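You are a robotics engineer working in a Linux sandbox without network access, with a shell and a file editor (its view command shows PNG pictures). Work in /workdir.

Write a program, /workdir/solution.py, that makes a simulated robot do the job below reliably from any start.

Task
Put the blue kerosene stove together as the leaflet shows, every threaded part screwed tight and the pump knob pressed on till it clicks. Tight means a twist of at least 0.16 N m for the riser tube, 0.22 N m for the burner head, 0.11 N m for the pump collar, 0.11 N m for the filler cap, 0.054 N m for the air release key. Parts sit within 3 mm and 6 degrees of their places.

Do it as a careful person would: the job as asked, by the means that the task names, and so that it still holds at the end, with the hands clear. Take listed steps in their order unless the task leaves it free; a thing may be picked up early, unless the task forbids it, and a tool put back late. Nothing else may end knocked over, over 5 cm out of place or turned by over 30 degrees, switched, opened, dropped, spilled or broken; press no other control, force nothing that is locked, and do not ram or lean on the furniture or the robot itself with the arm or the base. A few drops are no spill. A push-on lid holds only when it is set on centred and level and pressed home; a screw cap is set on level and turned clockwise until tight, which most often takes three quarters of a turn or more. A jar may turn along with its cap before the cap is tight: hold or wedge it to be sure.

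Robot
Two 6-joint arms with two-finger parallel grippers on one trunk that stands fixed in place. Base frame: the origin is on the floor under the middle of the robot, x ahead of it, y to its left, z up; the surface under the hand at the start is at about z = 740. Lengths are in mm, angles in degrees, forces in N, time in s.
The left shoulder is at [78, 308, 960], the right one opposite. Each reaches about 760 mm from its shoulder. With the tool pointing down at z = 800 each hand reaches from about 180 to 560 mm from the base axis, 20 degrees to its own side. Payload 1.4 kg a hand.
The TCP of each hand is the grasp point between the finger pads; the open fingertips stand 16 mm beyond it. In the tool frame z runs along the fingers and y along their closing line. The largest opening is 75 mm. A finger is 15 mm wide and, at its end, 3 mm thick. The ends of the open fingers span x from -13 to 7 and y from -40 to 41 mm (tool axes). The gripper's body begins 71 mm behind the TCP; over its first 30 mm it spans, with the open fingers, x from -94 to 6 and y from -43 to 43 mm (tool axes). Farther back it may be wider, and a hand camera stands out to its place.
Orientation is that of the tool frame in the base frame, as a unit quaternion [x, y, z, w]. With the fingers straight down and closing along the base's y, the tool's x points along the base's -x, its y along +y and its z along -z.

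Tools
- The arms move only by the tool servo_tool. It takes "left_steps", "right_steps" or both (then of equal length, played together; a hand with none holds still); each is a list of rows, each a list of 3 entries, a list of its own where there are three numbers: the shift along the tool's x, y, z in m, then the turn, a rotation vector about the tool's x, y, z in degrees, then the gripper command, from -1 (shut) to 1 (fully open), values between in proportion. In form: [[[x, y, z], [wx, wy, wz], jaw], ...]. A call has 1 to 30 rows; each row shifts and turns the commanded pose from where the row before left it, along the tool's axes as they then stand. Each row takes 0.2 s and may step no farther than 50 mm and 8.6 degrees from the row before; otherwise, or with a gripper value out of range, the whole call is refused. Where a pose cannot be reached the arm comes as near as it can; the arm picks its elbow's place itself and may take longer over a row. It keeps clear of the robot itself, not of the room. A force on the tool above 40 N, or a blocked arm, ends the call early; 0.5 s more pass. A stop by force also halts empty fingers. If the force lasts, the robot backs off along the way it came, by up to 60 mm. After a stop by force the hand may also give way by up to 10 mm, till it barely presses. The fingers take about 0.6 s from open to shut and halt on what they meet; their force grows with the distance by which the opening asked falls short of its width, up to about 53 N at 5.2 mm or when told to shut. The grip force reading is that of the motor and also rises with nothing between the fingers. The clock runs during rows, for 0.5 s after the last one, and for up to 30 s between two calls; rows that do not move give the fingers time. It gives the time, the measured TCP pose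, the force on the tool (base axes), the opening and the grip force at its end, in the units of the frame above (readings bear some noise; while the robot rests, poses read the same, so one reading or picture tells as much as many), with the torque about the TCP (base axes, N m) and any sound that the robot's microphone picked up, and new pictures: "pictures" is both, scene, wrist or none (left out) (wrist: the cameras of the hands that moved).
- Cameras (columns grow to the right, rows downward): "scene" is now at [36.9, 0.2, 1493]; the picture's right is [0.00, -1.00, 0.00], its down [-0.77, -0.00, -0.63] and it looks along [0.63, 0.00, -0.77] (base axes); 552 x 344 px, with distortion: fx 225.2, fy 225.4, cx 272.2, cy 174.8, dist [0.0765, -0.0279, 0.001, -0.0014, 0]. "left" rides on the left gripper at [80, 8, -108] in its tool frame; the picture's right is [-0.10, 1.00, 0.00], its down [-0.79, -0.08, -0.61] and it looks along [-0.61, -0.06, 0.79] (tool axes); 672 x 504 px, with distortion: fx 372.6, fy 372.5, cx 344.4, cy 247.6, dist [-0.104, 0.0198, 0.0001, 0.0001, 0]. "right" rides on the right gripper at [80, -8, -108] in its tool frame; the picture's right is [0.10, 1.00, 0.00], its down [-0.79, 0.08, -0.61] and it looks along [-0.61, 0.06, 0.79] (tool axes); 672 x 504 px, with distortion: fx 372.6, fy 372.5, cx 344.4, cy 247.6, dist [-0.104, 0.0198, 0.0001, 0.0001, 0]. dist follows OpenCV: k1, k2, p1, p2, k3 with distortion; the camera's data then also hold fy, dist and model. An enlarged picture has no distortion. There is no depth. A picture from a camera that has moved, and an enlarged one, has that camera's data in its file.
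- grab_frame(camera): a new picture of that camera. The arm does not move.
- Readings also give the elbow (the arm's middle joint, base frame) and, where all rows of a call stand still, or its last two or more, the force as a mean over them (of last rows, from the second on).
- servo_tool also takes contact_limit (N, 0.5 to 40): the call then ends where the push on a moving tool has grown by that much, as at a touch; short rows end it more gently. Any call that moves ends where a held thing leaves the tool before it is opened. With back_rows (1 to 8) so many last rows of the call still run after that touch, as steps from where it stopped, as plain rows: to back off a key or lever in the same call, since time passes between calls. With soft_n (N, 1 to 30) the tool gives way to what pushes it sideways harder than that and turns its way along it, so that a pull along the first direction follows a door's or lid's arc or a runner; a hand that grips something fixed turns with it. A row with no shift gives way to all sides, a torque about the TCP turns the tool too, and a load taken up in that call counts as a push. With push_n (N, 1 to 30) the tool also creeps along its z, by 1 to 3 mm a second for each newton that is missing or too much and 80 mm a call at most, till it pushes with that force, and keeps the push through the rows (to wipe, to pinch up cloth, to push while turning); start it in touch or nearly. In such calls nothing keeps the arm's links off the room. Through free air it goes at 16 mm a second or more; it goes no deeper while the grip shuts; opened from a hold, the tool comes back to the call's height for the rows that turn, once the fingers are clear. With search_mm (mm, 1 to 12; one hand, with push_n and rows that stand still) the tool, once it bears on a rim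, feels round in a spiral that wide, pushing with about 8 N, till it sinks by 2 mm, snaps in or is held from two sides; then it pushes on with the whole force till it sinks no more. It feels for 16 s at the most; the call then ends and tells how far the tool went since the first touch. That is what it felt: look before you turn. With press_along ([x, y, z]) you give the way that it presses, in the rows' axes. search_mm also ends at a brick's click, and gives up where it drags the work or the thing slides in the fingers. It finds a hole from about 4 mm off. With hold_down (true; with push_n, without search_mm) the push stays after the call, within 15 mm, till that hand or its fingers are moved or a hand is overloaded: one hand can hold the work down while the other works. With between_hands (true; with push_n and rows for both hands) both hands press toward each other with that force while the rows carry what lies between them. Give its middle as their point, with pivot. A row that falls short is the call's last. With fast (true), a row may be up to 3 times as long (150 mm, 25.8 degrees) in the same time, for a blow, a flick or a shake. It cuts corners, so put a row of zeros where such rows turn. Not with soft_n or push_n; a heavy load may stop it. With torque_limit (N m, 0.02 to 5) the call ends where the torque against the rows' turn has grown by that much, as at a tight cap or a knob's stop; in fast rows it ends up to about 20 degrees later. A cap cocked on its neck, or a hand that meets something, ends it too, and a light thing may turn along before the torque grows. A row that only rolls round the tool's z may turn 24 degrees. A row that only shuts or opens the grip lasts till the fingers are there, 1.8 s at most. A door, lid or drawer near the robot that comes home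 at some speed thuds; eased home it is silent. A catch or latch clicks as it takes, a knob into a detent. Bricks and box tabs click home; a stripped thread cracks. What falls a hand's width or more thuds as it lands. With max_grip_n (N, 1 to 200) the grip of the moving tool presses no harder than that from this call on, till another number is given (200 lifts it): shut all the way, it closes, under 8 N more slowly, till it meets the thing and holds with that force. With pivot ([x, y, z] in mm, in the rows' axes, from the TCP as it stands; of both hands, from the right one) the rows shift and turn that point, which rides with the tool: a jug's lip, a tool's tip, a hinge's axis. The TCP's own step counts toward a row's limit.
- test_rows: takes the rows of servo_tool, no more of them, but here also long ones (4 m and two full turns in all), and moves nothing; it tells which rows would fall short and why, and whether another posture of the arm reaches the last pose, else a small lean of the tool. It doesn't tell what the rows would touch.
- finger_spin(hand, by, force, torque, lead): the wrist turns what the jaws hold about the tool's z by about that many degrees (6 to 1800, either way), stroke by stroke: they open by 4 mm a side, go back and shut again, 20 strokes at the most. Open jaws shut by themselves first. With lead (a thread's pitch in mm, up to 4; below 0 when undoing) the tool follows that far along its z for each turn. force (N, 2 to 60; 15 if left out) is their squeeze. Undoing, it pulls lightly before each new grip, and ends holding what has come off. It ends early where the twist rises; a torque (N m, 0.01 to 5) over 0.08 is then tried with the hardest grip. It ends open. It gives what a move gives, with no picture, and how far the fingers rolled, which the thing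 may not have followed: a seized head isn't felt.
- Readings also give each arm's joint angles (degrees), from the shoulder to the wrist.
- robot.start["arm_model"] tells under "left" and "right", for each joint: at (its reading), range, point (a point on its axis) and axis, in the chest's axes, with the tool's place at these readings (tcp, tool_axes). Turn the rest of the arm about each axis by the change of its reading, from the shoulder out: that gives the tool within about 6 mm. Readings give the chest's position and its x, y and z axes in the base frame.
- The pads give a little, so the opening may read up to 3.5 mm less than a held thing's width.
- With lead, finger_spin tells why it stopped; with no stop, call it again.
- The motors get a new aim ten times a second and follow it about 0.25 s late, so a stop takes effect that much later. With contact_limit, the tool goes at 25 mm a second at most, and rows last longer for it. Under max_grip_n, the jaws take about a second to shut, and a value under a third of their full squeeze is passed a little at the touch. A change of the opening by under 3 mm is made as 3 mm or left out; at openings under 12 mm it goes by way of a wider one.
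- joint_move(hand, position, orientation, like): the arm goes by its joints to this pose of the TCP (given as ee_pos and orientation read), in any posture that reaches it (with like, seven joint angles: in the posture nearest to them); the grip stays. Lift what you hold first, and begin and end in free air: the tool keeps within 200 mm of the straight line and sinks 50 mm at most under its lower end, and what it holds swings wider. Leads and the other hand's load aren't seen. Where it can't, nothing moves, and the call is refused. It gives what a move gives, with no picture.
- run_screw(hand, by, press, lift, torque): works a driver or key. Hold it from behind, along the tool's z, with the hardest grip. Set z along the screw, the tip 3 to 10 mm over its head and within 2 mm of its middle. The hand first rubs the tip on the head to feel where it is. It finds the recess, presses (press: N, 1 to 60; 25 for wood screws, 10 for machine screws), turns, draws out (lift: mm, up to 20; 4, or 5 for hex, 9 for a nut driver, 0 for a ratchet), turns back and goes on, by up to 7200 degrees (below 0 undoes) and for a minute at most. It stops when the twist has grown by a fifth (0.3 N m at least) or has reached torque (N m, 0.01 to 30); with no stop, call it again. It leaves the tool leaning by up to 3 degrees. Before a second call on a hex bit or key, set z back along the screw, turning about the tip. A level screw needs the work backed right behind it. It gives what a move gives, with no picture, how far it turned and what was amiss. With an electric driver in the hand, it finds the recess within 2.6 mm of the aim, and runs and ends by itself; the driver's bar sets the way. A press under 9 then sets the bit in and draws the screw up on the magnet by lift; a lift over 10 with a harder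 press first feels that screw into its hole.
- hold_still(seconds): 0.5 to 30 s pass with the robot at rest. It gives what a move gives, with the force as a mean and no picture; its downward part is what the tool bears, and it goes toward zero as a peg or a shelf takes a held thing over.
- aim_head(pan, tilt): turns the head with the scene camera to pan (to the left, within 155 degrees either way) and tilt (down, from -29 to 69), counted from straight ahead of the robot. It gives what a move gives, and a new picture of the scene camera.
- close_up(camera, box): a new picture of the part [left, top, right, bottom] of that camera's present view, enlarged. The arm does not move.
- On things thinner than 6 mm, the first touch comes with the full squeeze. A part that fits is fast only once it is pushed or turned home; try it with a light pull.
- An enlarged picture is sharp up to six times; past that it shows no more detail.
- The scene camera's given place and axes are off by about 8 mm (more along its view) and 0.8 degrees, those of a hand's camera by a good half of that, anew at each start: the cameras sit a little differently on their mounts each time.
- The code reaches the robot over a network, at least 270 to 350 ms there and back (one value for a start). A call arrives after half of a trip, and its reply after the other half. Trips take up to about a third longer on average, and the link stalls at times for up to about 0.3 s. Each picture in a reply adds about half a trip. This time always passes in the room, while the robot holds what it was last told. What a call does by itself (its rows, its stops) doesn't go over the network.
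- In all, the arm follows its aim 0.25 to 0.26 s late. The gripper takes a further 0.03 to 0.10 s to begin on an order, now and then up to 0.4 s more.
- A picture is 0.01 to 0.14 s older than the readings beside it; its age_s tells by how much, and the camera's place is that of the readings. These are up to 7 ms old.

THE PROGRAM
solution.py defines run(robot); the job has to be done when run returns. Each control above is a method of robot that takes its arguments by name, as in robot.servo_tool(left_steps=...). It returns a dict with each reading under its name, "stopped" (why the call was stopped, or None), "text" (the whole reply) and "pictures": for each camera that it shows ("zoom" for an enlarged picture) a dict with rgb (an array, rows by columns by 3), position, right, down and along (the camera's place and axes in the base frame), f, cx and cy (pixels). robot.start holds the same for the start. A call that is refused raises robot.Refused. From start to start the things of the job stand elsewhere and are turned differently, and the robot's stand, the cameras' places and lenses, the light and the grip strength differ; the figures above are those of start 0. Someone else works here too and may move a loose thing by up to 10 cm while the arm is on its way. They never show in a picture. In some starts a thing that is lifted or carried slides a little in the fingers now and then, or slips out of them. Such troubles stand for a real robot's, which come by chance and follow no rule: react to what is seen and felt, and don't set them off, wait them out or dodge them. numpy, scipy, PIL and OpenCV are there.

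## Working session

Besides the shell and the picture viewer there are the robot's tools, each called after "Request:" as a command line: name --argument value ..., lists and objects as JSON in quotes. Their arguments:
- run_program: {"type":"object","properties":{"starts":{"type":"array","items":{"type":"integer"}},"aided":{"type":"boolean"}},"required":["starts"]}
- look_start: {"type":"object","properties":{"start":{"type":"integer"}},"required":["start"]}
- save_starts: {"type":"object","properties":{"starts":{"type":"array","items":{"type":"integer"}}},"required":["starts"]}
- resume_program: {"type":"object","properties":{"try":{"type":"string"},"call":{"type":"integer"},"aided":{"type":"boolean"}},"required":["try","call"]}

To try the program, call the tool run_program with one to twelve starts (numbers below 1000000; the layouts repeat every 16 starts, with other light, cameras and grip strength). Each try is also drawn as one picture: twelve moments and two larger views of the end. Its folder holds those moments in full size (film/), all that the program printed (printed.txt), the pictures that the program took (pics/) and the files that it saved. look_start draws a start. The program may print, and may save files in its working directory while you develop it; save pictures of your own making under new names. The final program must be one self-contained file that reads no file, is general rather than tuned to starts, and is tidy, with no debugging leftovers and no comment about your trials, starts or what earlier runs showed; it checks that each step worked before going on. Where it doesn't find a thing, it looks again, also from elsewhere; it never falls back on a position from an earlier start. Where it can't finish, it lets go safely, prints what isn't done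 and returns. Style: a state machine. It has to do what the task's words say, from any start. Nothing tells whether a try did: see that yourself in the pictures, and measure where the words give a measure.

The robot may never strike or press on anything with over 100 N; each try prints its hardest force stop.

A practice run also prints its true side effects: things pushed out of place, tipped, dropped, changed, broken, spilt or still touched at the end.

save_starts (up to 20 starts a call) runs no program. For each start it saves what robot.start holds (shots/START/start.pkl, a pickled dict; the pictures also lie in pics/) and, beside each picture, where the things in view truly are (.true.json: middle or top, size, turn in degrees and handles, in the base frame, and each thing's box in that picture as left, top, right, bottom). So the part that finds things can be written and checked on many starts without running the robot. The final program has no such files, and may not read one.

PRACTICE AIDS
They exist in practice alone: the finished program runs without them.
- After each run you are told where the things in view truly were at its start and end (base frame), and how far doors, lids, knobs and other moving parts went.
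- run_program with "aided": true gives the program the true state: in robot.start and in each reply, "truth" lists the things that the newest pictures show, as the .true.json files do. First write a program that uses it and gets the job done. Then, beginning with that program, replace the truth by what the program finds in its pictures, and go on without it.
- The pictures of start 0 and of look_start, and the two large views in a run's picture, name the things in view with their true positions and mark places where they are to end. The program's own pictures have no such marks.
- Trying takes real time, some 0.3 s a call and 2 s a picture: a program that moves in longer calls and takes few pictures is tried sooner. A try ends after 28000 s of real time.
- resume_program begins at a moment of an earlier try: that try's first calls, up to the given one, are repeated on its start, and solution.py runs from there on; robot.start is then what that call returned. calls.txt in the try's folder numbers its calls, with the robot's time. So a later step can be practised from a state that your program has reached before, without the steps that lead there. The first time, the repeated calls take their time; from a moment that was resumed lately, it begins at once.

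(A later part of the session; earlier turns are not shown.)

```bash
cd /workdir && cat src/a_geom.py src/b_vision.py
```

```text
import math
from collections import Counter
from functools import cached_property, lru_cache
from itertools import product

import cv2
import numpy as np
from scipy.linalg import block_diag
from scipy.spatial.transform import Rotation
from devtap import DEV  # dev


# ---------------------------------------------------------------------------
# Rigid-body helpers (millimetres; degrees unless a name says otherwise)
# ---------------------------------------------------------------------------

UP = np.array([0.0, 0.0, 1.0])
TOOL_DOWN = np.diag([-1.0, 1.0, -1.0])


def vec(*values):
    return np.array(values, float)


def norm(v):
    return float(np.linalg.norm(v))


def unit(v):
    return v / (np.linalg.norm(v, axis=-1, keepdims=True) + 1e-12)


def wrap(angle, period=360.0):
    return (angle + period / 2) % period - period / 2


def heading(v):
    return math.degrees(math.atan2(v[1], v[0]))


def toward(angle):
    return vec(math.cos(math.radians(angle)), math.sin(math.radians(angle)), 0)


def turn(rotation_vector):
    return cv2.Rodrigues(np.radians(np.asarray(rotation_vector, float)))[0]


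def turn_of(matrix):
    return np.degrees(Rotation.from_matrix(matrix).as_rotvec())


def pose(position=(0, 0, 0), rotation=None):
    matrix = np.eye(4)
    matrix[:3, 3] = position
    if rotation is not None:
        matrix[:3, :3] = rotation
    return matrix


def flat_pose(position, yaw=0.0):
    return pose(position, turn([0, 0, yaw]))


def inverse(frame):
    return pose(-frame[:3, :3].T @ frame[:3, 3], frame[:3, :3].T)


def apply(frame, points):
    return np.asarray(points, float) @ frame[:3, :3].T + frame[:3, 3]


def shifted(frame, offset):
    return pose(frame[:3, 3] + offset, frame[:3, :3])


def nudged(frame, twist, centre=None):
    """The frame moved by twist (shift, rotation vector), turning about centre."""
    centre = frame[:3, 3] if centre is None else centre
    rotation = turn(twist[3:])
    return pose(centre + twist[:3] + rotation @ (frame[:3, 3] - centre), rotation @ frame[:3, :3])


def twist_between(start, end):
    return np.r_[end[:3, 3] - start[:3, 3], turn_of(end[:3, :3] @ start[:3, :3].T)]


def yaw_of(frame):
    return heading(frame[:3, 0])


def lean_of(frame):
    return math.degrees(math.acos(np.clip(frame[2, 2], -1, 1)))


def tool_axes(yaw, pitch=0.0, roll=0.0):
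    """Fingers down, looking along yaw, then tipped forward by pitch and rolled."""
    return turn([0, 0, yaw]) @ turn([0, -pitch, 0]) @ TOOL_DOWN @ turn([0, 0, roll])
from a_geom import *


# ---------------------------------------------------------------------------
# Pictures, solid models, and fitting the edges of a model to a picture
# ---------------------------------------------------------------------------

NOTHING, WOOD, BLUE, BRASS, STEEL, MIRROR, BLACK, RED, GREY, HOLE, DARK_WOOD = range(11)
# By material, how its tone (log red/green, log green/blue, log brightness) differs from the table's.
TONES = np.array([(np.nan, np.nan, np.nan), (0, 0, 0), (-0.8, -0.75, -0.1), (0, 0.5, 0), (-0.22, -0.25, 0.3),
                  (np.nan, np.nan, np.nan), (-0.18, -0.22, -0.9), (0.9, -0.15, -0.1), (-0.22, -0.26, -0.6),
                  (np.nan, np.nan, -1.8), (0.07, -0.09, -0.5)])
TONE_WEIGHTS = vec(1, 1, 0.05)


def tones_of(colours):
    red, green, blue = np.moveaxis(np.log(colours + 4), -1, 0)
    return np.stack([red - green, green - blue, (red + green + blue) / 3], -1)


def ramp(values, low, high):
    return np.clip((values - low) / (high - low), 0, 1)


def sample(image, pixels):
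    grid = np.asarray(pixels, np.float32).reshape(len(pixels), -1, 2)
    found = cv2.remap(image, grid, None, cv2.INTER_LINEAR, borderMode=cv2.BORDER_REPLICATE)
    return found.reshape(np.shape(pixels)[:-1] + image.shape[2:])


class View:
    """A picture with its lens; frame is the camera's pose (x right, y down, z along)."""

    def __init__(self, picture):
        self.rgb = picture['rgb']
        self.height, self.width = self.rgb.shape[:2]
        self.focal = vec(picture['f'], picture.get('fy', picture['f']))
        self.centre = vec(picture['cx'] - 0.5, picture['cy'] - 0.5)
        self.lens = np.array(picture.get('dist', np.zeros(5)), float)
        axes = np.c_[picture['right'], picture['down'], picture['along']]
        self.told = pose(picture['position'], Rotation.from_matrix(axes).as_matrix())
        self.frame = self.told
        self.gripper = []
        self.smooth = cv2.GaussianBlur(self.rgb.astype(np.float32), (0, 0), 0.8)

    @property
    def eye(self):
        return self.frame[:3, 3]

    def project(self, points):
        local = (np.asarray(points, float) - self.eye) @ self.frame[:3, :3]
        depth = np.maximum(local[..., 2], 1.0)
        x, y = local[..., 0] / depth, local[..., 1] / depth
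        k1, k2, p1, p2, _ = self.lens
        r2 = np.minimum(x * x + y * y, 2.6)
        gain = 1 + k1 * r2 + k2 * r2 * r2
        bent = np.stack([x * gain + 2 * p1 * x * y + p2 * (r2 + 2 * x * x),
                         y * gain + 2 * p2 * x * y + p1 * (r2 + 2 * y * y)], -1)
        return bent * self.focal + self.centre

    def rays(self, pixels):
        flat = ((np.asarray(pixels, float) - self.centre) / self.focal).reshape(-1, 1, 2)
        if self.lens.any():
            flat = cv2.undistortPoints(flat, np.eye(3), self.lens)
        flat = flat.reshape(-1, 2)
        return unit(np.c_[flat, np.ones(len(flat))]) @ self.frame[:3, :3].T

    def on_level(self, pixels, height):
        rays = self.rays(pixels)
        return self.eye + rays * ((height - self.eye[2]) / np.minimum(rays[:, 2], -1e-3))[:, None]

    def holds(self, pixels, border=0):
        return ((pixels >= border) & (pixels <= vec(self.width, self.height) - 1 - border)).all(-1)

    @cached_property
    def likeness(self):
        """By material, how much each pixel looks like it."""
        tones = tones_of(self.smooth)
        table = tones[::3, ::3][(abs(tones[::3, ::3, :2] - (0.3, 0.35)) < (0.18, 0.2)).all(-1)]
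        tones -= np.median(table, 0) if len(table) > 200 else vec(0.23, 0.28, 4.5)
        redder, yellower, brighter = np.moveaxis(tones, -1, 0)
        brass, blue = ramp(yellower + 0.2 * np.maximum(brighter, 0), 0.15, 0.3), ramp(-redder - yellower, 0.8, 1.05)
        red = ramp(redder, 0.35, 0.6) * (1 - brass)
        plain = ramp(-redder - yellower, 0.1, 0.22) * (1 - blue)
        return {WOOD: ramp(-np.hypot(redder, yellower), -0.13, -0.06), BRASS: brass, BLUE: blue, RED: red,
                BLACK: plain * ramp(-brighter, -0.1, 0.3), STEEL: plain * ramp(brighter, -0.5, -0.1),
                DARK_WOOD: ramp(redder - yellower, 0.03, 0.08) * (1 - red) * ramp(-brighter, -0.3, 0),
                HOLE: ramp(-brighter, 0.1, 0.6)}


def spread(length, step):
    count = max(int(length / step), 1)
    return (np.arange(count) + 0.5) / count


class Lathe:
    """A turned shape about an upright axis. The profile (r, z) runs from the bottom outward, up and inward."""

    def __init__(self, profile, material, at=(0, 0, 0), rims=None):
        self.profile, self.material, self.at = np.array(profile, float), material, vec(*at)
        self.rims = range(len(profile)) if rims is None else rims
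        low, high = self.profile[:, 1].min(), self.profile[:, 1].max()
        self.middle = self.at + UP * (low + high) / 2
        self.reach = math.hypot(self.profile[:, 0].max(), (high - low) / 2)
        self.corners = self.at + [r * toward(angle) + z * UP for r, z in profile for angle in range(0, 360, 30)]

    def edges(self, eye, step):
        """Points and directions of the rims and of the outline seen from eye."""
        eye = eye - self.at
        points, tangents = [np.zeros((0, 3))], [np.zeros((0, 3))]
        for r, z in self.profile[list(self.rims)]:
            if r > 0:
                angle = 2 * np.pi * spread(max(2 * np.pi * r, 16 * step), step)
                points.append(np.c_[r * np.cos(angle), r * np.sin(angle), np.full(len(angle), z)])
                tangents.append(np.c_[-np.sin(angle), np.cos(angle), 0 * angle])
        for (r0, z0), (r1, z1) in zip(self.profile, self.profile[1:]):
            if z1 - z0 < 1.5:
                continue
            cosine = (r0 + (r1 - r0) * (eye[2] - z0) / (z1 - z0)) / max(math.hypot(*eye[:2]), 1e-6)
            for side in (-1, 1) if abs(cosine) < 1 else ():
                outward = toward(heading(eye) + side * math.degrees(math.acos(cosine)))
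                start, run = outward * r0 + UP * z0, outward * (r1 - r0) + UP * (z1 - z0)
                along = spread(norm(run), step)
                points.append(start + along[:, None] * run)
                tangents.append(np.tile(unit(run), (len(along), 1)))
        return np.concatenate(points) + self.at, np.concatenate(tangents)

    def depth(self, eye, rays):
        eye = eye - self.at
        square, mixed, start = (rays[:, :2] ** 2).sum(1), rays[:, :2] @ eye[:2], eye[:2] @ eye[:2]
        nearest = np.full(len(rays), np.inf)
        for (r0, z0), (r1, z1) in zip(self.profile, self.profile[1:]):
            if abs(z1 - z0) < 1e-6:
                t = (z0 - eye[2]) / rays[:, 2]
                r2 = start + 2 * mixed * t + square * t * t
                trials = [(t, (r2 >= min(r0, r1) ** 2) & (r2 <= max(r0, r1) ** 2))]
            else:
                slope = (r1 - r0) / (z1 - z0)
                base, growth = r0 + slope * (eye[2] - z0), slope * rays[:, 2]
                a, b = square - growth ** 2, mixed - base * growth
                root = np.sqrt(b * b - a * (start - base ** 2))
                trials = [(t, abs(eye[2] + t * rays[:, 2] - (z0 + z1) / 2) <= abs(z1 - z0) / 2)
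                          for t in ((-b - root) / a, (-b + root) / a)]
            for t, hit in trials:
                nearest = np.where(hit & (t > 0) & (t < nearest), t, nearest)
        return nearest


class Loft:
    """A convex shape with flat faces between two rings of corners, anticlockwise seen from the top."""

    def __init__(self, bottom, top, material, uprights=True):
        self.bottom, self.top = np.array(bottom, float), np.array(top, float)
        self.material, self.uprights = material, uprights
        sides = unit(np.cross(np.roll(self.top, -1, 0) - self.top, self.top - self.bottom))
        axis = unit(np.cross(self.top, np.roll(self.top, -1, 0)).sum(0))
        self.normals = np.vstack([sides, axis, -axis])
        self.offsets = np.r_[(sides * self.top).sum(1), self.top[0] @ axis, -self.bottom[0] @ axis]
        self.corners = np.vstack([self.bottom, self.top])
        self.middle = self.corners.mean(0)
        self.reach = np.linalg.norm(self.corners - self.middle, axis=1).max()

    def edges(self, eye, step):
        lines = [(ring[i - 1], ring[i]) for ring in (self.bottom, self.top) for i in range(len(ring))]
        lines += list(zip(self.bottom, self.top)) if self.uprights else []
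        points, tangents = [], []
        for start, end in lines:
            along = spread(norm(end - start), step)
            points.append(start + along[:, None] * (end - start))
            tangents.append(np.tile(unit(end - start), (len(along), 1)))
        return np.concatenate(points), np.concatenate(tangents)

    def depth(self, eye, rays):
        closing = rays @ self.normals.T
        t = (self.offsets - self.normals @ eye) / closing
        enter, leave = np.where(closing < 0, t, 0).max(1), np.where(closing >= 0, t, np.inf).min(1)
        return np.where(enter < leave, enter, np.inf)


class Moved:
    """A shape in another pose."""

    def __init__(self, shape, frame):
        self.shape, self.frame, self.back = shape, frame, inverse(frame)
        self.material, self.middle, self.reach = shape.material, apply(frame, shape.middle), shape.reach
        self.corners = apply(frame, shape.corners)

    def edges(self, eye, step):
        points, tangents = self.shape.edges(apply(self.back, eye), step)
        return apply(self.frame, points), tangents @ self.back[:3, :3]

    def depth(self, eye, rays):
        return self.shape.depth(apply(self.back, eye), rays @ self.frame[:3, :3])


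def rectangle(x, y, z):
    return [(x[0], y[0], z), (x[1], y[0], z), (x[1], y[1], z), (x[0], y[1], z)]


def prism(outline, low, high, material, frame=np.eye(4), uprights=True):
    rings = (apply(frame, [(x, y, z) for x, y, *_ in outline]) for z in (low, high))
    return Loft(*rings, material, uprights)


def block(x, y, z, material, frame=np.eye(4)):
    return prism(rectangle(x, y, 0), z[0], z[1], material, frame)


def cast(scene, eye, rays, table):
    """Depth and material of what the rays meet first; scene is a list of (shapes, frame)."""
    with np.errstate(all='ignore'):
        depth = np.where(rays[:, 2] < 0, (table - eye[2]) / rays[:, 2], np.inf)
        material = np.where(np.isfinite(depth), WOOD, NOTHING)
        for shapes, frame in scene:
            local_eye, local_rays = apply(inverse(frame), eye), rays @ frame[:3, :3]
            for shape in shapes:
                gap = shape.middle - local_eye
                near = np.flatnonzero(gap @ gap - (local_rays @ gap) ** 2 <= shape.reach ** 2)
                if len(near):
                    found = shape.depth(local_eye, local_rays[near])
                    closer = found < depth[near]
                    depth[near[closer]], material[near[closer]] = found[closer], shape.material
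    return depth, material


class Edges:
    """The visible edge points of a body in one view, with how strongly the picture shows an edge beside each."""

    def __init__(self, view, shapes, frame, others, table, span, spacing=5.0):
        self.view = view
        eye = apply(inverse(frame), view.eye)
        parts = [s.edges(eye, max(spacing * norm(s.middle - eye) / view.focal[0], 0.3)) for s in shapes]
        local, tangents = (np.concatenate(column) for column in zip(*parts))
        points, tangents = apply(frame, local), tangents @ frame[:3, :3].T
        pixels = view.project(points)
        index = np.flatnonzero(view.holds(pixels, 3) & ((points - view.eye) @ view.frame[:3, 2] > 20))
        scene = [(shapes, frame)] + others
        sight = points[index] - view.eye
        depth, _ = cast(scene, view.eye, unit(sight), table - 0.5)
        self.index = index = index[depth > np.linalg.norm(sight, axis=1) - 0.5]
        self.local, self.pixels = local[index], pixels[index]
        along = unit(view.project(points[index] + 0.2 * tangents[index]) - self.pixels)
        self.normals = np.c_[-along[:, 1], along[:, 0]]
        self.offsets = np.arange(-span, span + 0.01, 0.5 if span <= 8 else 1.0)
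        self.strength = np.zeros((len(index), len(self.offsets)))
        self.outline = np.zeros(len(index), bool)
        if len(index):
            before, after = (cast(scene, view.eye, view.rays(self.pixels + side * self.normals), table)[1]
                             for side in (-1.5, 1.5))
            self.measure(along, before, after)

    def measure(self, along, before, after):
        line = self.pixels[:, None] + self.offsets[:, None] * self.normals[:, None]
        colours = sum(sample(self.view.smooth, line + shift * along[:, None]) for shift in (-1.5, 0, 1.5)) / 3
        step = self.offsets[1] - self.offsets[0]
        light = np.linalg.norm(colours, axis=2).mean(1, keepdims=True) + 25
        change = np.linalg.norm(np.gradient(colours, step, axis=1), axis=2) / light
        expected = np.nan_to_num(TONES[after] - TONES[before])
        contrast = expected ** 2 @ TONE_WEIGHTS
        self.outline = contrast > 0.02
        share = (np.gradient(tones_of(colours), step, axis=1) * (expected * TONE_WEIGHTS)[:, None]).sum(2)
        share = np.maximum(share, 0) / np.maximum(contrast, 0.02)[:, None]
        directed = np.maximum(np.cbrt(change * share ** 2) * 0.7, 0.35 * change)
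        self.strength = np.where(self.outline[:, None], directed, 0.5 * change)
        self.strength *= self.view.holds(line, 1)

    def shift(self, frame):
        """How far the points of the body at frame have moved across their edges, in pixels."""
        return ((self.view.project(apply(frame, self.local)) - self.pixels) * self.normals).sum(1)

    def targets(self, shift, blur):
        """Where each edge lies in the picture, looking about blur pixels around shift, and the trust in it."""
        window = np.exp(-0.5 * ((self.offsets - shift[:, None]) / blur) ** 2)
        peak = (self.strength * window).argmax(1)
        near = np.exp(-0.5 * ((self.offsets - self.offsets[peak, None]) / 1.5) ** 2) * self.strength ** 3 + 1e-15
        target = (near * self.offsets).sum(1) / near.sum(1)
        height = self.strength[np.arange(len(peak)), peak]
        return target, height ** 2 / (height ** 2 + 0.04 ** 2) * np.exp(-0.5 * ((target - shift) / blur) ** 2)


class Fit:
    """Result of fitting a body: its frame, and how well each freedom is known.

    Support is the share of its outline that the pictures show, clarity the mean trust in all its edges;
    evidence grows with each edge that shows and falls with each that does not.
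    """

    def __init__(self, frame, information, trust, outline):
        self.frame, self.information = frame, information
        self.support = (trust[outline] > 0.25).sum() / max(outline.sum(), 1)
        self.clarity, self.evidence = trust.sum() / max(len(trust), 1), (trust - 0.4).sum()
        self.count, self.trust, self.outline = outline.sum(), trust, outline  # dev


def fit_body(views, shapes, frame, doubt, reach, table, others=(), centre=None):
    """Move a body till its edges lie on those in the views.

    doubt holds the spread of the six freedoms about the first guess, reach is how far off it may be (mm).
    """
    first = frame
    centre = frame[:3, 3] if centre is None else centre
    prior = np.diag(1 / np.maximum(np.array(doubt, float), 1e-3) ** 2) if np.ndim(doubt) == 1 else np.linalg.inv(doubt)
    scales = [view.focal[0] / norm(centre - view.eye) for view in views]
    steps = [nudged(np.eye(4), 0.01 * axis, centre) for axis in np.eye(6)]
    while True:
        last = reach * max(scales) < 5
        blurs = [max(reach * scale * 0.6, 2.0) for scale in scales]
        sets = [Edges(view, shapes, frame, list(others), table, min(2.2 * blur + 1, 70), 5 if last else 7)
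                for view, blur in zip(views, blurs)]
        for narrowing in (1.0, 0.85, 0.7, 0.6, 0.6):
            information, pull, trusts = np.zeros((6, 6)), np.zeros(6), [np.zeros(0)]
            for edges, blur in zip(sets, blurs):
                if not len(edges.pixels):
                    continue
                shift = edges.shift(frame)
                target, trust = edges.targets(shift, blur * narrowing)
                slopes = np.array([edges.shift(step @ frame) - shift for step in steps]).T / 0.01
                weight = trust * np.where(edges.outline, 1.0, 0.4) / (blur * narrowing) ** 2
                information += slopes.T @ (slopes * weight[:, None])
                pull += slopes.T @ (weight * (target - shift))
                trusts.append(trust)
            gone = twist_between(pose(centre), frame @ inverse(first) @ pose(centre))
            frame = nudged(frame, np.linalg.solve(information + prior, pull - prior @ gone), centre)
        if last:
            return Fit(frame, information, np.concatenate(trusts), np.concatenate([edges.outline for edges in sets]))
        reach *= 0.4
```

```bash
cd /workdir && cat src/c_models.py
```

```text
from b_vision import *


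# ---------------------------------------------------------------------------
# Models of the gripper, the stove and its parts
# ---------------------------------------------------------------------------

TABLE = 740.0


def finger_shapes(width):
    shapes = []
    for side in (1, -1):
        rings = [rectangle(x, sorted(side * (width / 2 + y) for y in across), z)
                 for z, x, across in ((15.5, (-7, 5.6), (0, 2.8)), (-2.7, (-21.6, 3.4), (0.1, 6.6)),
                                      (-45, (-58.8, 6.2), (2.5, 20.3)))]
        shapes += [Loft(rings[1], rings[0], GREY), Loft(rings[2], rings[1], GREY)]
    return shapes


def gripper_shapes(width):
    bases = [Loft(rectangle((-94, 7), sorted((side * (width / 2 + 2), side * (width / 2 + 28))), -62),
                  rectangle((-59, 7), sorted((side * (width / 2 + 2), side * (width / 2 + 21))), -45), GREY)
             for side in (1, -1)]
    return finger_shapes(width) + bases + [block((-94, 8), (-width / 2 - 30, width / 2 + 30), (-110, -58), GREY)]


def hole(radius, at):
    return Lathe([(radius, 0), (radius, 0.02), (0, 0.02)], HOLE, at, rims=[1])


DRUM = vec(164.3, 0, 0)
NECK = vec(164.3, -30.2, 118.0)
BARREL = vec(164.3, 30.2, 122.0)
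SOCKETS = [flat_pose(77.6 * toward(angle) + UP * 43.2, angle) for angle in (60, 180, 300)]


def tank_shapes():
    corner = math.degrees(math.acos((94 - 66.3) / DRUM[0]))
    outline = [94 * toward(a) for a in np.linspace(corner, 360 - corner, 50)]
    outline += [DRUM + 66.3 * toward(a) for a in np.linspace(-corner, corner, 34)]
    pipe = [3.95 * toward(a) for a in np.arange(22.5, 360, 45)]
    shapes = [prism(outline, 7, 9.4, BLUE, uprights=False),
              Lathe([(59.8, 9.4), (59.8, 103.4), (61.7, 103.4), (61.7, 104), (0, 104)], BLUE, DRUM, rims=[3]),
              Lathe([(13.6, 9.4), (13.6, 30.7), (2.8, 30.7), (2.8, 39), (0, 39)], BRASS, rims=[0, 1]),
              prism(pipe, 12.6, 105, BRASS, pose((0, 0, 20.6), turn([0, 90, 0]))),
              Lathe([(10.25, -14), (10.25, 0), (0, 0)], BRASS, NECK),
              hole(7.5, NECK),
              Lathe([(11.05, -18), (11.05, 0), (0, 0)], BRASS, BARREL),
              hole(7.6, BARREL)]
    for socket in SOCKETS:
        shapes += [block((-8.37, 8.37), (-7.39, 7.39), (-33.8, 0), BLUE, socket),
                   block((-4.84, 4.84), (-3.84, 3.84), (0, 0.02), HOLE, socket)]
    return shapes


def hexagon(across, z):
    return [across / math.sqrt(3) * toward(angle) + UP * z for angle in range(30, 390, 60)]


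def holds(point, width, yaws=range(0, 360, 15)):
    return [(flat_pose(point, yaw), width) for yaw in yaws]


class Kind:
    """A sort of part; period is the turn after which it looks the same, falls are the angles at which it can lie.

    Its holds (frame, width) are places where the fingers can close on it, along the frame's y.
    Its posts (x, y, z, radius) are upright cylinders that stand for it in checks of clearance.
    """

    def __init__(self, name, shapes, radius, height, holds=(), period=0, posts=None, middle=None, falls=()):
        self.name, self.shapes, self.radius, self.height = name, shapes, radius, height
        self.holds, self.period = holds, period
        self.posts = np.array([(0, 0, 0, radius), (0, 0, height, radius)] if posts is None else posts, float)
        self.material = shapes[0].material
        self.middle = UP * height / 2 if middle is None else vec(*middle)
        self.reach = max(norm(shape.middle - self.middle) + shape.reach for shape in shapes)
        self.corners = np.vstack([shape.corners for shape in shapes])
        self.upright, self.rest, self.angle = self, np.eye(4), 0
        self.ways = [self] + [Toppled(self, angle) for angle in falls]

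    def grounded(self, rotation):
        """The pose in which the part, turned so, touches the ground, with its middle over the origin."""
        frame = pose(rotation=rotation) @ pose(-self.middle)
        return shifted(frame, -apply(frame, self.corners)[:, 2].min() * UP)


class Toppled(Kind):
    """A sort of part as it lies when it has fallen over toward x; rest is the upright sort's pose in it."""

    def __init__(self, upright, angle):
        hold, width = upright.holds[-1]
        rest = upright.grounded(turn([0, angle, 0]) @ hold[:3, :3].T)
        waist = apply(rest, hold[:3, 3])
        waist[2] = max(waist[2], 8.5) if waist[2] > 5 or angle == 180 else 6
        ways = holds(waist, width) if angle == 180 else holds(waist, width, (0, 180))
        super().__init__(upright.name, [Moved(shape, rest) for shape in upright.shapes], upright.radius,
                         apply(rest, upright.corners)[:, 2].max(), ways, 360 * (angle != 180), posts_at(upright, rest))
        self.upright, self.rest, self.angle = upright, rest, abs(angle)


def posts_at(kind, frame):
    posts = np.c_[apply(frame, kind.posts[:, :3]), kind.posts[:, 3]]
    posts[:, 2] += posts[:, 3] * math.sin(math.radians(lean_of(frame)))
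    return posts


def bored(radius, depth):
    """The start of a profile with a bore from below."""
    return [(0, depth), (radius, depth), (radius, 0)]


RISER = Kind('riser tube', [
    Lathe(bored(3, 9) + [(13.15, 0), (13.15, 5.8), (9, 10), (9, 18.8)], BRASS, rims=[2, 3, 4]),
    Loft(hexagon(25.4, 18.8), hexagon(25.4, 37), BRASS), Loft(hexagon(25.4, 37), hexagon(20.8, 39.1), BRASS, False),
    Lathe([(10, 39.1), (10, 45), (3.85, 45), (3.85, 56.2), (3, 57), (0, 57)], BRASS, rims=[1, 2, 4])],
    14.7, 57, holds(26 * UP, 25.4, range(30, 390, 60)), 60,
    [(0, 0, 0, 14), (0, 0, 22, 14), (0, 0, 45, 14), (0, 0, 57, 4)], falls=[90])
CUP = Kind('priming cup', [
    Lathe([(4.4, 0), (20, 0), (25, 7.3), (25, 12.8), (23, 12.8), (20.7, 2.6), (4.4, 2.6), (4.4, 0)], BRASS,
          rims=range(7))], 25, 13, holds(10.5 * UP, 50), falls=[180])
HEAD = Kind('burner head', [
    Lathe(bored(4, 9) + [(12, 0), (12, 20), (24.1, 24.6), (25.1, 33.6), (25.1, 40.4), (21.4, 40.4), (21.4, 33.8),
                         (6, 33.8), (6, 44.9), (4.5, 45.9), (0, 45.9)], BRASS, rims=[2, 3, 5, 6, 7, 8, 10, 12])],
    25.1, 46, holds(35 * UP, 50.2), posts=[(0, 0, 0, 25), (0, 0, 40.3, 25), (0, 0, 46, 6)], falls=[64, 165])
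INNER_CAP = Kind('inner burner cap', [
    Lathe([(10.8, 15.6), (9.3, 18), (0, 18)], STEEL, rims=[0]), Lathe([(10.8, 0), (10.8, 15.6)], MIRROR, rims=[0]),
    Lathe(bored(8, 15) + [(10.8, 0)], STEEL, rims=[2])], 10.7, 18, holds(15 * UP, 21.4), falls=[90, 180])
OUTER_CAP = Kind('outer burner cap', [
    Lathe([(0, 24), (18.5, 24), (18.5, 1.3), (20.5, 1.3), (20.7, 25.4), (20.1, 26.8), (0, 26.8)], BLACK, rims=[1, 2, 3, 5])],
    20.7, 28, holds(19 * UP, 41.4), falls=[90, 180])
LEG = Kind('leg', [
    block((-4.9, 4.9), (-3.8, 3.8), (0, 154.5), BLACK), block((-31.6, -4.9), (-3.8, 3.8), (135, 144), BLACK)],
    6, 154.5, holds(135 * UP, 7.6, (0, 180)) + holds((-13.35, 0, 139.5), 36.5, (90, 270)), 360,
    [(0, 0, z, 6) for z in range(0, 150, 14)] + [(0, 0, 154.5, 6)] + [(x, 0, 144, 5.5) for x in (-10, -19, -28)],
    falls=[90, -90])
RING = Kind('pot ring', [Lathe([(42.5, 0), (70, 0), (70, 4), (42.5, 4), (42.5, 0)], BLACK)]
            + [block((44, 68), (-3.5, 3.5), (4, 20), BLACK, flat_pose((0, 0, 0), angle)) for angle in range(0, 360, 90)],
            70, 20, [hold for a in range(0, 360, 90) for hold in holds(56 * toward(a) + 14 * UP, 24, (a - 90, a + 90))],
            90, [(*56 * toward(a)[:2], 4 if a % 90 else 20, 14) for a in range(0, 360, 10)])
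FILLER_CAP = Kind('filler cap', [
    Lathe(bored(10.5, 12) + [(16.5, 0), (16.5, 16.8), (3, 16.8), (3, 23.3), (2, 24), (0, 24)], BRASS, rims=[1, 2, 3, 4, 7])],
    16.5, 24, holds(11.5 * UP, 33), posts=[(0, 0, 0, 16.5), (0, 0, 17, 16.5), (0, 0, 24, 3)], falls=[90, 154])
KEY = Kind('air release key', [
    Lathe(bored(3.2, 7) + [(7.4, 0), (7.4, 9.5), (0, 9.5)], BRASS, rims=[2, 3, 4]),
    block((-11.6, 11.6), (-2.1, 2.1), (10.3, 22), BRASS)],
    12, 22, holds(23.8 * UP, 4.2, (0, 180)) + holds(16 * UP, 23.2, (90, 270)), 180, falls=[90, 113])
PLUNGER = Kind('pump plunger', [
    Lathe([(0, 0.5), (7.65, 0.5), (7.65, 14.7), (0, 14.7)], DARK_WOOD),
    Lathe([(2.5, 14.7), (2.5, 100), (0, 100)], MIRROR, rims=[1])], 7.65, 100, holds(86 * UP, 5.4),
    posts=[(0, 0, 0, 7.65), (0, 0, 14.7, 7.65)] + [(0, 0, z, 3) for z in range(20, 101, 10)], falls=[93])
COLLAR = Kind('pump collar', [
    Lathe(bored(11.3, 11) + [(16, 0), (16, 14.5), (15.6, 15), (0, 15)], BRASS, rims=[1, 2, 3, 4]),
    hole(3.65, (0, 0, 15)), hole(3.65, (0, 0, 10.9))], 16, 15, holds(11.5 * UP, 32), falls=[90, 180])
KNOB = Kind('pump knob', [
    Lathe([(0, 0), (5.1, 0), (12.9, 7.7), (12.9, 20), (11.3, 22), (0, 22)], RED, rims=[1, 2, 3, 4]),
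    hole(2.8, (0, 0, -0.1))], 12.9, 22, holds(14 * UP, 25.8), falls=[45, 90, 180])
RACK = Kind('rack', [
    block((-100, 100), (-29.7, 54.5), (0, 8.1), DARK_WOOD), block((-100, 100), (-15.8, 16), (8.1, 37.3), DARK_WOOD),
    hole(7.75, (75, 0, 37.3))], 110, 37.3, period=360,
    posts=[(x, 0, 37.3, 20) for x in range(-88, 89, 22)] + [(x, y, 8.1, 26) for x in range(-80, 81, 32) for y in (-8, 33)])
RACK_LEGS = [flat_pose((x, 0, 9), -90) for x in (25, -25, -75)]
RACK_PLUNGER = pose((75, 0, 10))
TANK = Kind('tank', tank_shapes(), 165, 122, period=360, middle=(70, 0, 40), posts=[
    (0, 0, 9.4, 94), (82, 0, 9.4, 80), (*DRUM[:2], 9.4, 66.3), (*DRUM[:2], 104, 61.7), (*NECK, 10.3), (*BARREL, 11),
    (0, 0, 30.7, 13.6), (0, 0, 39, 4)] + [(*socket[:3, 3], 10) for socket in SOCKETS]
    + [(x, 0, 24.6, 6) for x in range(20, 105, 10)])
LOOSE_KINDS = (HEAD, CUP, RISER, FILLER_CAP, COLLAR, KEY, INNER_CAP, OUTER_CAP, KNOB, RING)
LONG_KINDS = (LEG, PLUNGER)


def loaded_rack(legs):
    shapes = RACK.shapes + [Moved(shape, frame) for frame in legs for shape in LEG.shapes]
    return Kind('rack', shapes, 110, 100 if legs else 37, period=360)


class Thing:
    """A part and where it is thought to be: on its own, or at local in what carries it.

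    While it counts as fallen, the way in which it rests is in doubt.
    """

    def __init__(self, kind, local, carrier=None, known=True):
        self.kind, self.local, self.carrier = kind, local, carrier
        self.known, self.fallen = known, False

    @property
    def frame(self):
        return self.local if self.carrier is None else self.carrier.frame @ self.local

    @property
    def place(self):
        return self.frame[:3, 3]

    @property
    def middle(self):
        return apply(self.frame, self.kind.middle)

    @property
    def posts(self):
        return posts_at(self.kind, self.frame)

    @property
    def ways(self):
        return self.kind.upright.ways if self.fallen else [self.kind]

    def set(self, frame, kind=None):
        self.kind, self.local, self.carrier, self.known = kind or self.kind, frame, None, True

    def lay(self, frame):
        """It is let go in this pose on the table, and falls into the nearest way of resting."""
        kind = min(self.kind.ways, key=lambda way: (abs(way.angle - lean_of(frame)), -way.rest[2, :3] @ frame[2, :3]))
        axis = 2 if kind.angle else 0
        self.set(standing([*apply(frame, self.kind.middle)[:2], heading(frame[:3, axis]) - heading(kind.rest[:3, axis])]), kind)
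        self.fallen = lean_of(frame) > 5

    def doubt(self):
        """It was not found by touch: a loose part is to be looked at again, one already in doubt to be searched for."""
        if self.fallen:
            self.lose()
        self.fallen = self.carrier is None

    def lose(self):
        self.local, self.kind, self.carrier = standing([*self.middle[:2], 0]), self.kind.upright, None
        self.known, self.fallen = False, True


def standing(place, floor=TABLE):
    return flat_pose((place[0], place[1], floor), place[2])


@lru_cache(maxsize=None)
def hull_points(width):
    """Points on the outside of the gripper and its camera, about 10 mm apart where they may come near things."""
    points = []
    for z in np.r_[15.5, 8, np.arange(-2.7, -57, -9)]:
        back = np.interp(-z, [-15.5, 2.7, 45, 57], [-7, -21.6, -58.8, -75])
        outer = np.interp(-z, [-15.5, 2.7, 45, 57], [2.8, 6.6, 20.3, 26])
        for x in np.linspace(back, 5.6, int((5.6 - back) / 10) + 2):
            points += [(x, side * (width / 2 + y), z) for side in (1, -1) for y in (0, outer)]
    across = max(width / 2 + 29, 46)
    points += [(x, y, -60) for x in np.linspace(-94, 7, 8) for y in np.linspace(-across, across, 9)]
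    points += [(x, y, z) for x in (-94, -44, 7) for y in (-44, 0, 44) for z in (-85, -110, -140, -175)]
    camera = ((40, -90), (40, -125), (66, -95), (91, -97), (108, -120), (84, -138))
    points += [(x, y, z) for x, z in camera for y in (-24, 0, 24)]
    return np.array(points)


def gap_between(points, posts):
    """The least distance from points (x, y, z, radius) to posts; below zero where they overlap."""
    if not len(posts):
        return 1e3
    side = np.hypot(points[:, None, 0] - posts[:, 0], points[:, None, 1] - posts[:, 1]) - posts[:, 3] - points[:, 3:]
    over = points[:, None, 2] - posts[:, 2]
    return float((np.hypot(np.maximum(side, 0), np.maximum(over, 0)) + np.minimum(np.maximum(side, over), 0)).min())
```

```bash
cd /workdir && cat src/c_search.py src/d_chain.py src/e_arm.py src/f_belief.py
```

```text
from c_models import *


# ---------------------------------------------------------------------------
# Searching a picture for loose parts
# ---------------------------------------------------------------------------

FLOORS = TABLE + vec(0, 9.4, 104)
GOOD_MATCH = 0.6


class Match(Thing):
    """A place where a picture may show a kind of part."""

    def __init__(self, kind, frame, quality):
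        super().__init__(kind, frame)
        self.quality = quality


def ranked(matches):
    return sorted(matches, key=lambda match: -match.quality)


def pixel_grid(middle, count, step):
    line = np.arange(-count, count + 1) * step
    return np.stack(np.meshgrid(line + middle[0], line + middle[1]), -1)


class Search:
    """Looks for the shapes of parts among the colours of a view, leaving out what the bodies in hidden cover.

    A part that has fallen may also lie on the tank.
    """

    def __init__(self, view, hidden, on_tank=False):
        self.view, self.hidden, self.grounds = view, hidden, (WOOD, BLUE) if on_tank else (WOOD,)
        pixels = np.stack(np.meshgrid(np.arange(2, view.width, 4), np.arange(2, view.height, 4)), -1)
        material = cast(hidden, view.eye, view.rays(pixels), TABLE)[1].reshape(pixels.shape[:2])
        clear = cv2.erode(np.isin(material, self.grounds).astype(np.float32), np.ones((3, 3)))
        self.clear = cv2.resize(clear, (view.width, view.height))
        self.clear[[0, -1]] = self.clear[:, [0, -1]] = 0

    def spots(self, kind):
        """Places on the ground where a patch of the kind's colour shows, and how wide each patch is."""
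        view = self.view
        mask = (view.likeness[kind.material] * self.clear > 0.5).astype(np.uint8)
        _, _, boxes, middles = cv2.connectedComponentsWithStats(cv2.morphologyEx(mask, cv2.MORPH_CLOSE, np.ones((3, 3))))
        for box, pixel in zip(boxes[1:], middles[1:]):
            floor = TABLE
            if BLUE in self.grounds and box[4] > 20:
                ray = view.rays(pixel)
                behind = view.eye[2] + cast(self.hidden, view.eye, ray, TABLE)[0][0] * ray[0, 2]
                floor = FLOORS[np.argmin(abs(FLOORS - behind))]
            point = view.on_level(pixel, floor + kind.middle[2])[0]
            scale = norm(point - view.eye) / view.focal[0]
            if box[4] * scale ** 2 > 0.3 * kind.radius ** 2 and max(box[2:4]) * scale < 6 * kind.reach + 120:
                yield point - UP * kind.middle[2], max(box[2:4]) * scale

    def shows(self, thing):
        """Whether the thing would be in plain sight where it is thought to be."""
        middle, radius = thing.middle, thing.kind.radius
        points = middle + [0.7 * radius * toward(angle) for angle in range(0, 360, 45)]
        steep = unit(self.view.eye - middle)[2] > 0.55 and (middle - self.view.eye) @ self.view.frame[:3, 2] > 40
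        return steep and sample(self.clear, self.view.project(points)).mean() > 0.8

    def match(self, kind, frame, span):
        """The best match of the kind within span of frame."""
        view, middle = self.view, apply(frame, kind.middle)
        centre, scale = view.project(middle), view.focal[0] / ((middle - view.eye) @ view.frame[:3, 2])
        step = kind.reach * scale / 22
        inner, outer = pixel_grid(centre, 28, step), pixel_grid(centre, 29 + int(span * scale / step), step)
        drawn = cast([(kind.shapes, frame)], view.eye, view.rays(inner), TABLE - 0.5)[1].reshape(inner.shape[:2])
        body = (drawn > WOOD).astype(np.float32)
        margin = 3 if step > 0.8 else 5
        ring = cv2.dilate(body, np.ones((margin + 4,) * 2)) - cv2.dilate(body, np.ones((margin,) * 2))
        clear = sample(self.clear, outer)

        def total(mask, material=None):
            image = clear if material is None else sample(view.likeness[material], outer) * clear
            return cv2.matchTemplate(image, mask.astype(np.float32), cv2.TM_CCORR)
        shown = {material: total(drawn == material) for material in set(np.unique(drawn)) & set(view.likeness) - {WOOD}}
        weights = {material: (np.maximum(area, 0) + 1) ** -0.5 for material, area in shown.items()}
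        filled = sum(total(drawn == material, material) * weights[material] for material in shown)
        filled = filled / (sum(shown[material] * weights[material] for material in shown) + 0.1)
        around, ground = total(ring) + 1, sum(total(ring, material) for material in self.grounds)
        spilt = (0.6 * total(ring, kind.material) + 0.4 * (around - ground)) / around
        share = total(body) / (body.sum() + 1)
        quality = (filled - spilt) * (0.85 + 0.15 * share) * (share > 0.45)
        best = np.array(np.unravel_index(quality.argmax(), quality.shape))
        found = view.on_level(centre + (best[::-1] - (len(quality) - 1) / 2) * step, middle[2])[0]
        return Match(kind, shifted(frame, found - middle), quality.max())

    def closest(self, kind, place, span, yaw=None):
        """The best match about a place, near that yaw or at any."""
        step = 5 if kind.reach > 5 * kind.radius else 15
        yaws = np.arange(0, max(kind.period, 1), step) if yaw is None else [yaw]
        best = ranked(self.match(kind, flat_pose(place, yaw) @ pose(-kind.middle * (1, 1, 0)), span) for yaw in yaws)[0]
        for spread in (0.4 * step, 0.2 * step) if kind.period else (0,):
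            trials = [best.frame @ flat_pose((0, 0, 0), yaw) for yaw in {-spread, 0, spread}]
            best = ranked(self.match(kind, trial, 0.2 * kind.reach) for trial in trials)[0]
        return best

    def candidates(self, kinds, near=None, within=150.0):
        """Matches of these kinds, the best first."""
        return ranked(self.closest(kind, place, max(width / 2 - kind.radius, 0) + 0.5 * kind.reach)
                      for kind in kinds for place, width in self.spots(kind)
                      if (near is None or norm((place - near)[:2]) < within + width / 2) and 150 < place[0] < 950)


def distinct(matches):
    """The best few matches, each at a place of its own."""
    kept = []
    for match in ranked(matches):
        if all(norm(match.middle - other.middle) > 18 for other in kept):
            kept.append(match)
    return kept[:3]


def share_out(offers, eye, taken=()):
    """From offers (part, matches), the best choice of at most one match per part, no two on the same patch."""
    if not offers:
        return 0.0, {}
    (part, matches), rest = offers[0], offers[1:]
    best = share_out(rest, eye, taken)
    for match in matches:
        middle, radius = match.middle, match.kind.radius
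        if match.quality > GOOD_MATCH and all(norm(np.cross(middle - other, unit(middle - eye))) > 0.6 * (radius + size)
                                              for other, size in taken):
            worth, chosen = share_out(rest, eye, (*taken, (middle, radius)))
            if worth + match.quality - 0.3 > best[0]:
                best = worth + match.quality - 0.3, {**chosen, part: match}
    return best
from c_search import *


# ---------------------------------------------------------------------------
# Kinematics. Joints: swivel, shoulder, elbow, wrist pitch, wrist yaw, roll
# ---------------------------------------------------------------------------

SHOULDER, UPPER_ARM, FOREARM, WRIST, HAND = vec(20, 0, 0), vec(0, 0, 264), vec(245, 0, 60), 74.0, vec(44, 0, 166.3)
# Near its full stretch the arm strays from its readings, so the elbow is kept well bent.
LOWEST, HIGHEST = vec(-140, -80, 44, -84, -84, -114), vec(140, 112, 168, 84, 84, 114)


def link_frames(base, joints):
    """The frames at the six joints and the tool's frame."""
    swivel, shoulder, elbow, pitch, yaw, roll = joints
    frames = [flat_pose(base, swivel)]
    for offset, rotation in ((SHOULDER, turn([0, shoulder, 0])), (UPPER_ARM, turn([0, elbow - 90, 0])),
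                             (FOREARM, turn([0, pitch - 90, 0])), (-UP * WRIST, turn([yaw, 0, 0])),
                             (0 * UP, TOOL_DOWN @ turn([0, 0, roll])), (HAND, None)):
        frames.append(frames[-1] @ pose(offset, rotation))
    return frames


def tool_at(base, joints):
    return link_frames(base, joints)[-1]


def joints_for(base, tool, stretch=False):
    """The joints that give this tool pose, or None where it lies beyond the stretched arm."""
    wrist = apply(tool, -HAND) - base
    swivel = heading(wrist)
    axes = turn([0, 0, -swivel]) @ tool[:3, :3] @ TOOL_DOWN
    tilt = math.atan2(axes[0, 2], axes[2, 2])
    yaw = -math.degrees(math.asin(np.clip(axes[1, 2], -1, 1)))
    roll = -math.degrees(math.atan2(axes[1, 0], axes[1, 1]))
    out, up = math.hypot(*wrist[:2]) + WRIST * math.sin(tilt) - SHOULDER[0], wrist[2] + WRIST * math.cos(tilt)
    upper, fore = norm(UPPER_ARM), norm(FOREARM)
    cosine = (out * out + up * up - upper ** 2 - fore ** 2) / (2 * upper * fore)
    if abs(cosine) > 1 and not stretch:
        return None
    bend = math.acos(np.clip(cosine, -1, 1))
    shoulder = math.degrees(math.atan2(out, up) - math.atan2(fore * math.sin(bend), upper + fore * math.cos(bend)))
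    elbow = math.degrees(bend + math.atan2(FOREARM[2], FOREARM[0]))
    return vec(swivel, shoulder, elbow, math.degrees(tilt) + 180 - shoulder - elbow, yaw, roll)


def joint_slack(joints):
    """How many degrees the joints stand inside their working ranges."""
    return -90.0 if joints is None else float(np.minimum(joints - LOWEST, HIGHEST - joints).min())


def joint_twists(base, joints, point):
    """Per joint, the motion of a point on the tool (mm per radian) and the joint's axis."""
    frames = link_frames(base, joints)
    axes = np.array([frame[:3, column] for frame, column in zip(frames, (2, 1, 1, 1, 0, 2))])
    return np.cross(axes, point - np.array([frame[:3, 3] for frame in frames[:6]])), axes
from d_chain import *

SIDES = {'left': 1, 'right': -1}
STIFFNESS = vec(80, 80, 80, 10, 10, 10) * 1000 * math.pi / 180
USUAL_FRICTION = vec(0.4, 1.5, 1.3, 1.1, 1.05, 0.8)
TRAILING = vec(0, 0, 0, 0.4, 0.4, 0.4)
SHOULDER_ONLY, WRIST_ONLY = vec(0, 1, 0, 0, 0, 0), vec(0, 0, 0, 1, 1, 0)


def read_pose(reply, side):
    return pose(reply[side + '_ee_pos'], Rotation.from_quat(reply[side + '_orientation']).as_matrix())


class Drive:
    """Moves the joints of one arm along given paths, leading each joint by the friction that it has shown."""

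    def __init__(self, robot, side):
        self.robot, self.side, self.sign = robot, side, SIDES[side]
        model = robot.start['arm_model'][side]
        self.base = vec(*model['point'][0][:2], model['point'][1][2]) + robot.start['chest position']
        self.joints, self.sounds = None, ''
        self.play = np.zeros(6)
        self.read(robot.start)
        self.halt()
        self.sag, self.friction = vec(0, 0, -0.5, 0.3, 0, 0), USUAL_FRICTION.copy()
        self.jaw, self.adrift = 75.0, False

    def read(self, reply):
        self.reply = reply
        self.sounds += reply.get('heard') or ''
        angles = np.array(reply[self.side + '_joint angles'])[[0, 1, 3, 4, 5, 6]] - vec(0, 0, 0, 0, 90, 0)
        angles *= vec(-self.sign, 1, 1, 1, self.sign, -self.sign)
        tool = tool_at(self.base, angles)
        shifts, axes = joint_twists(self.base, angles, tool[:3, 3])
        slopes = np.vstack([np.radians(shifts.T) * 0.5, axes.T * 0.8, np.eye(6)])
        gap = twist_between(tool, read_pose(reply, self.side)) * vec(0.5, 0.5, 0.5, 0.8, 0.8, 0.8)
        joints = angles + np.linalg.lstsq(slopes, np.r_[gap, np.zeros(6)], rcond=None)[0]
        if self.joints is not None:
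            self.play = np.clip(self.play + (joints - self.joints) / 0.15, -1, 1)
        self.joints = joints
        self.width = reply[self.side + '_grip_width']

    def load_for(self, joints, force, point=0 * UP):
        """By how much the motors must lead for a point of the tool to give this force (N)."""
        return joint_twists(self.base, joints, apply(tool_at(self.base, joints), point))[0] @ force / STIFFNESS

    def force_for(self, shift):
        """The force that would move the free tool by shift."""
        shifts, _ = joint_twists(self.base, self.joints, tool_at(self.base, self.joints)[:3, 3])
        return np.linalg.solve(np.radians(shifts.T / STIFFNESS) @ shifts, shift)

    def orders(self, path, start=None):
        """Motor orders that take the joints along path; each joint is led by its friction, the way it has to go."""
        at = before = self.joints if start is None else start
        orders = []
        for index, joints in enumerate(path):
            moving = abs(joints - at) > 0.04
            self.way = np.where(moving, np.sign(joints - at), self.way)
            pace = (joints - before) * TRAILING * (index < len(path) - 1)
            orders.append(joints + self.sag + self.way * self.friction + pace)
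            at, before = np.where(moving, joints, at), joints
        return orders

    def rows(self, orders, jaw=None, counts=None, fast=False):
        rows = []
        self.jaw = self.jaw if jaw is None else jaw
        orders = np.clip(orders, LOWEST - 3.5, HIGHEST + 3.5)
        for order, count in zip(orders, self.row_counts(orders, fast) if counts is None else counts):
            for part in np.linspace(self.order, order, count + 1)[1:]:
                aim = tool_at(self.base, part)
                step = twist_between(np.eye(4), inverse(self.aim) @ aim)
                rows.append([(step[:3] / 1000).tolist(), step[3:].tolist(), float(np.clip(self.jaw / 37.5 - 1, -1, 1))])
                self.aim = aim
            self.order = order
        return rows

    def row_counts(self, orders, fast=False):
        aims = [self.aim] + [tool_at(self.base, order) for order in orders]
        steps = [twist_between(*pair) / (3 if fast else 1) for pair in zip(aims, aims[1:])]
        return [int(max(norm(step[:3]) / 45, norm(step[3:]) / 8)) + 1 for step in steps]

    def send(self, rows, **options):
        return play_rows({self: rows}, **options)

    def jump(self, joints):
        """Go to joints by the robot's own planning, which also sets the commanded pose anew."""
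        tool = tool_at(self.base, joints)
        self.read(self.robot.joint_move(hand=self.side, position=tool[:3, 3].tolist(),
                                        orientation=Rotation.from_matrix(tool[:3, :3]).as_quat().tolist(),
                                        like=list(self.reply[self.side + '_joint angles'])))
        self.order, self.aim, self.way, self.adrift = joints, tool, np.zeros(6), False

    def anchor(self):
        """Get the commanded pose in hand again, after the robot has changed it by itself."""
        try:
            self.jump(np.clip(self.joints + self.sag, LOWEST - 3.5, HIGHEST + 3.5))
        except self.robot.Refused as refusal:
            DEV.say('anchor refused', str(refusal)[:150])  # dev
            self.adrift = True

    def halt(self):
        self.order, self.aim, self.way = self.joints, tool_at(self.base, self.joints), np.zeros(6)

    def follow(self, path, jaw=None, fast=False):
        """Go along a path through free air, and learn from where the joints come to rest."""
        start = self.joints
        before = ([start] + path)[-2]
        easing = [0.25 * before + 0.75 * path[-1]] if abs(path[-1] - before).max() > 1.5 else []
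        orders = self.orders(path[:-1] + easing + path[-1:])
        if self.send(self.rows(orders + orders[-1:] * (3 if fast else 1), jaw, fast=fast), fast=fast):
            miss = np.clip(path[-1] - self.joints, -1.5, 1.5) * (abs(self.joints - start) > 0.5)
            self.sag += 0.4 * miss
            self.friction = np.clip(self.friction + 0.3 * miss * self.way, 0.4 * USUAL_FRICTION, 1.6 * USUAL_FRICTION)

    def press(self, path, force):
        """Go along a path on which the tool may meet something, and end pressing down with force."""
        orders = self.orders(path + path[-1:])
        shares = ramp(np.arange(len(orders)), len(orders) - 3, len(orders) - 1)
        load = self.load_for(path[-1], -force * UP)
        self.send(self.rows([order + share * load for order, share in zip(orders, shares)]))

    def bear(self, path, force, point):
        """Go along a path while a point of the tool bears on something with force."""
        orders = [order + self.load_for(joints, force, point) for order, joints in zip(self.orders(path), path)]
        self.send(self.rows(orders))

    def point_wrist(self, joints):
        """Move the shoulder, then bring the wrist up to its angles from below; the other joints rest."""
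        rest = self.joints + self.sag
        move = (joints - self.joints) * SHOULDER_ONLY
        ahead, lead = (joints - self.joints) * WRIST_ONLY, self.friction * WRIST_ONLY
        lifted = rest + move + np.sign(move) * self.friction
        back = np.minimum(ahead, 0) - 0.5 * WRIST_ONLY - lead
        orders = [lifted + self.way * lead] * bool(move.any())
        orders += [lifted + wrist for wrist in (back, back, ahead + lead - 0.3 * WRIST_ONLY, ahead + lead, ahead + lead)]
        self.send(self.rows(orders + [rest + move + ahead + 0.4 * lead]))
        self.sag += 0.8 * np.clip(joints - self.joints, -0.6, 0.6) * WRIST_ONLY
        self.way = 0.4 * WRIST_ONLY

    def land(self, joints, force, point):
        """Lower the shoulder alone to its angle, and on till a point of the tool bears on something with force."""
        start = self.order + (self.joints + self.sag + 0.8 * self.friction - self.order) * SHOULDER_ONLY
        end = self.order + (joints + self.sag + self.friction - self.order) * SHOULDER_ONLY
        load = self.load_for(joints, -force * UP, point)
        self.send(self.rows([start, (start + end) / 2, end, end + 0.4 * load]))
        self.way[1] = 1
        for _ in range(4):
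            before = self.joints[1]
            self.send(self.rows([self.order + 0.6 * load * SHOULDER_ONLY] * 2))
            DEV.say('  land', (self.joints[1] - before) / (0.6 * load[1]), (self.joints - joints)[1])  # dev
            if self.joints[1] - before < 0.25 * load[1] and self.joints[1] > joints[1] - 0.35:
                break

    def urge(self, rest, forces, point):
        """From the motor orders rest, push a point of the tool sideways with each of the forces in turn."""
        loads = [self.load_for(self.joints, force, point) for force in forces]
        self.send(self.rows([rest + load + np.tanh(load / 0.3) * self.friction * WRIST_ONLY for load in loads]))

    def creep(self, joints):
        """Make up for the little by which the joints have missed."""
        miss, lead = joints - self.joints, self.order - self.joints - self.sag
        onward = np.sign(miss) * lead > 0.6 * self.friction
        order = np.where(onward, self.order + miss, joints + self.sag + 0.9 * np.sign(miss) * self.friction)
        order = np.where(abs(miss) > 0.1, order, self.order)
        self.way = np.where(abs(miss) > 0.1, np.sign(miss), self.way)
        self.send(self.rows([order, order]))


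def play_rows(rows_of, **options):
    """Play the rows of one arm or of both together; False if a stop has ended them."""
    robot, count = next(iter(rows_of)).robot, max(len(rows) for rows in rows_of.values())
    for first in range(0, count, 30):
        reply = robot.servo_tool(**{arm.side + '_steps': rows[first:first + 30] for arm, rows in rows_of.items()},
                                 **options)
        cut_short = reply['stopped'] or next((key for key in reply if 'out of reach' in key), None)
        for arm in rows_of:
            arm.read(reply)
            if cut_short:
                arm.halt()
            if cut_short or arm.adrift and first + 30 >= count:
                arm.anchor()
        if cut_short:
            return False
    return True
from e_arm import *


# ---------------------------------------------------------------------------
# What is known of the arms' and cameras' errors and of the tank's place
# ---------------------------------------------------------------------------

UNMODELLED = np.diag(vec(0.45, 0.45, 0.45, 0.14, 0.14, 0.14) ** 2)


class Belief:
    """Least-squares estimate of all unknowns from the sightings so far."""

    def __init__(self):
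        self.values, self.priors, self.spreads = np.zeros(0), np.zeros(0), np.zeros(0)
        self.covariance = np.zeros((0, 0))
        self.sightings = []

    def add(self, priors, spreads):
        """New unknowns; returns their indices."""
        index = np.arange(len(priors)) + len(self.values)
        self.values, self.priors = np.r_[self.values, priors], np.r_[self.priors, priors]
        self.spreads = np.r_[self.spreads, spreads]
        self.covariance = block_diag(self.covariance, np.diag(np.square(spreads)))
        return index

    def slopes(self, predict, index):
        here = predict(self.values)
        steps = np.eye(len(self.values))[index] * 1e-3
        return np.array([twist_between(here, predict(self.values + step)) for step in steps]).T / 1e-3

    def doubt(self, predict, index):
        slopes = self.slopes(predict, index)
        return slopes @ self.covariance[np.ix_(index, index)] @ slopes.T + UNMODELLED

    def observe(self, predict, index, seen, information):
        """Take in that the pose predict(values) was seen at seen."""
        weight = np.linalg.inv(np.linalg.inv(information + 1e-6 * np.eye(6)) + UNMODELLED)
        self.sightings.append([predict, index, seen, weight, self.slopes(predict, index)])
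        for _ in range(3):
            normal = np.diag(self.spreads ** -2.0)
            pull = normal @ (self.priors - self.values)
            for predict, index, seen, weight, slopes in self.sightings:
                miss = twist_between(predict(self.values), seen)
                trust = slopes.T @ weight / (1 + miss @ weight @ miss / 40)
                normal[np.ix_(index, index)] += trust @ slopes
                pull[index] += trust @ miss
            self.covariance = np.linalg.inv(normal)
            self.values = self.values + self.covariance @ pull
            for sighting in self.sightings[-8:]:
                sighting[4] = self.slopes(*sighting[:2])
```

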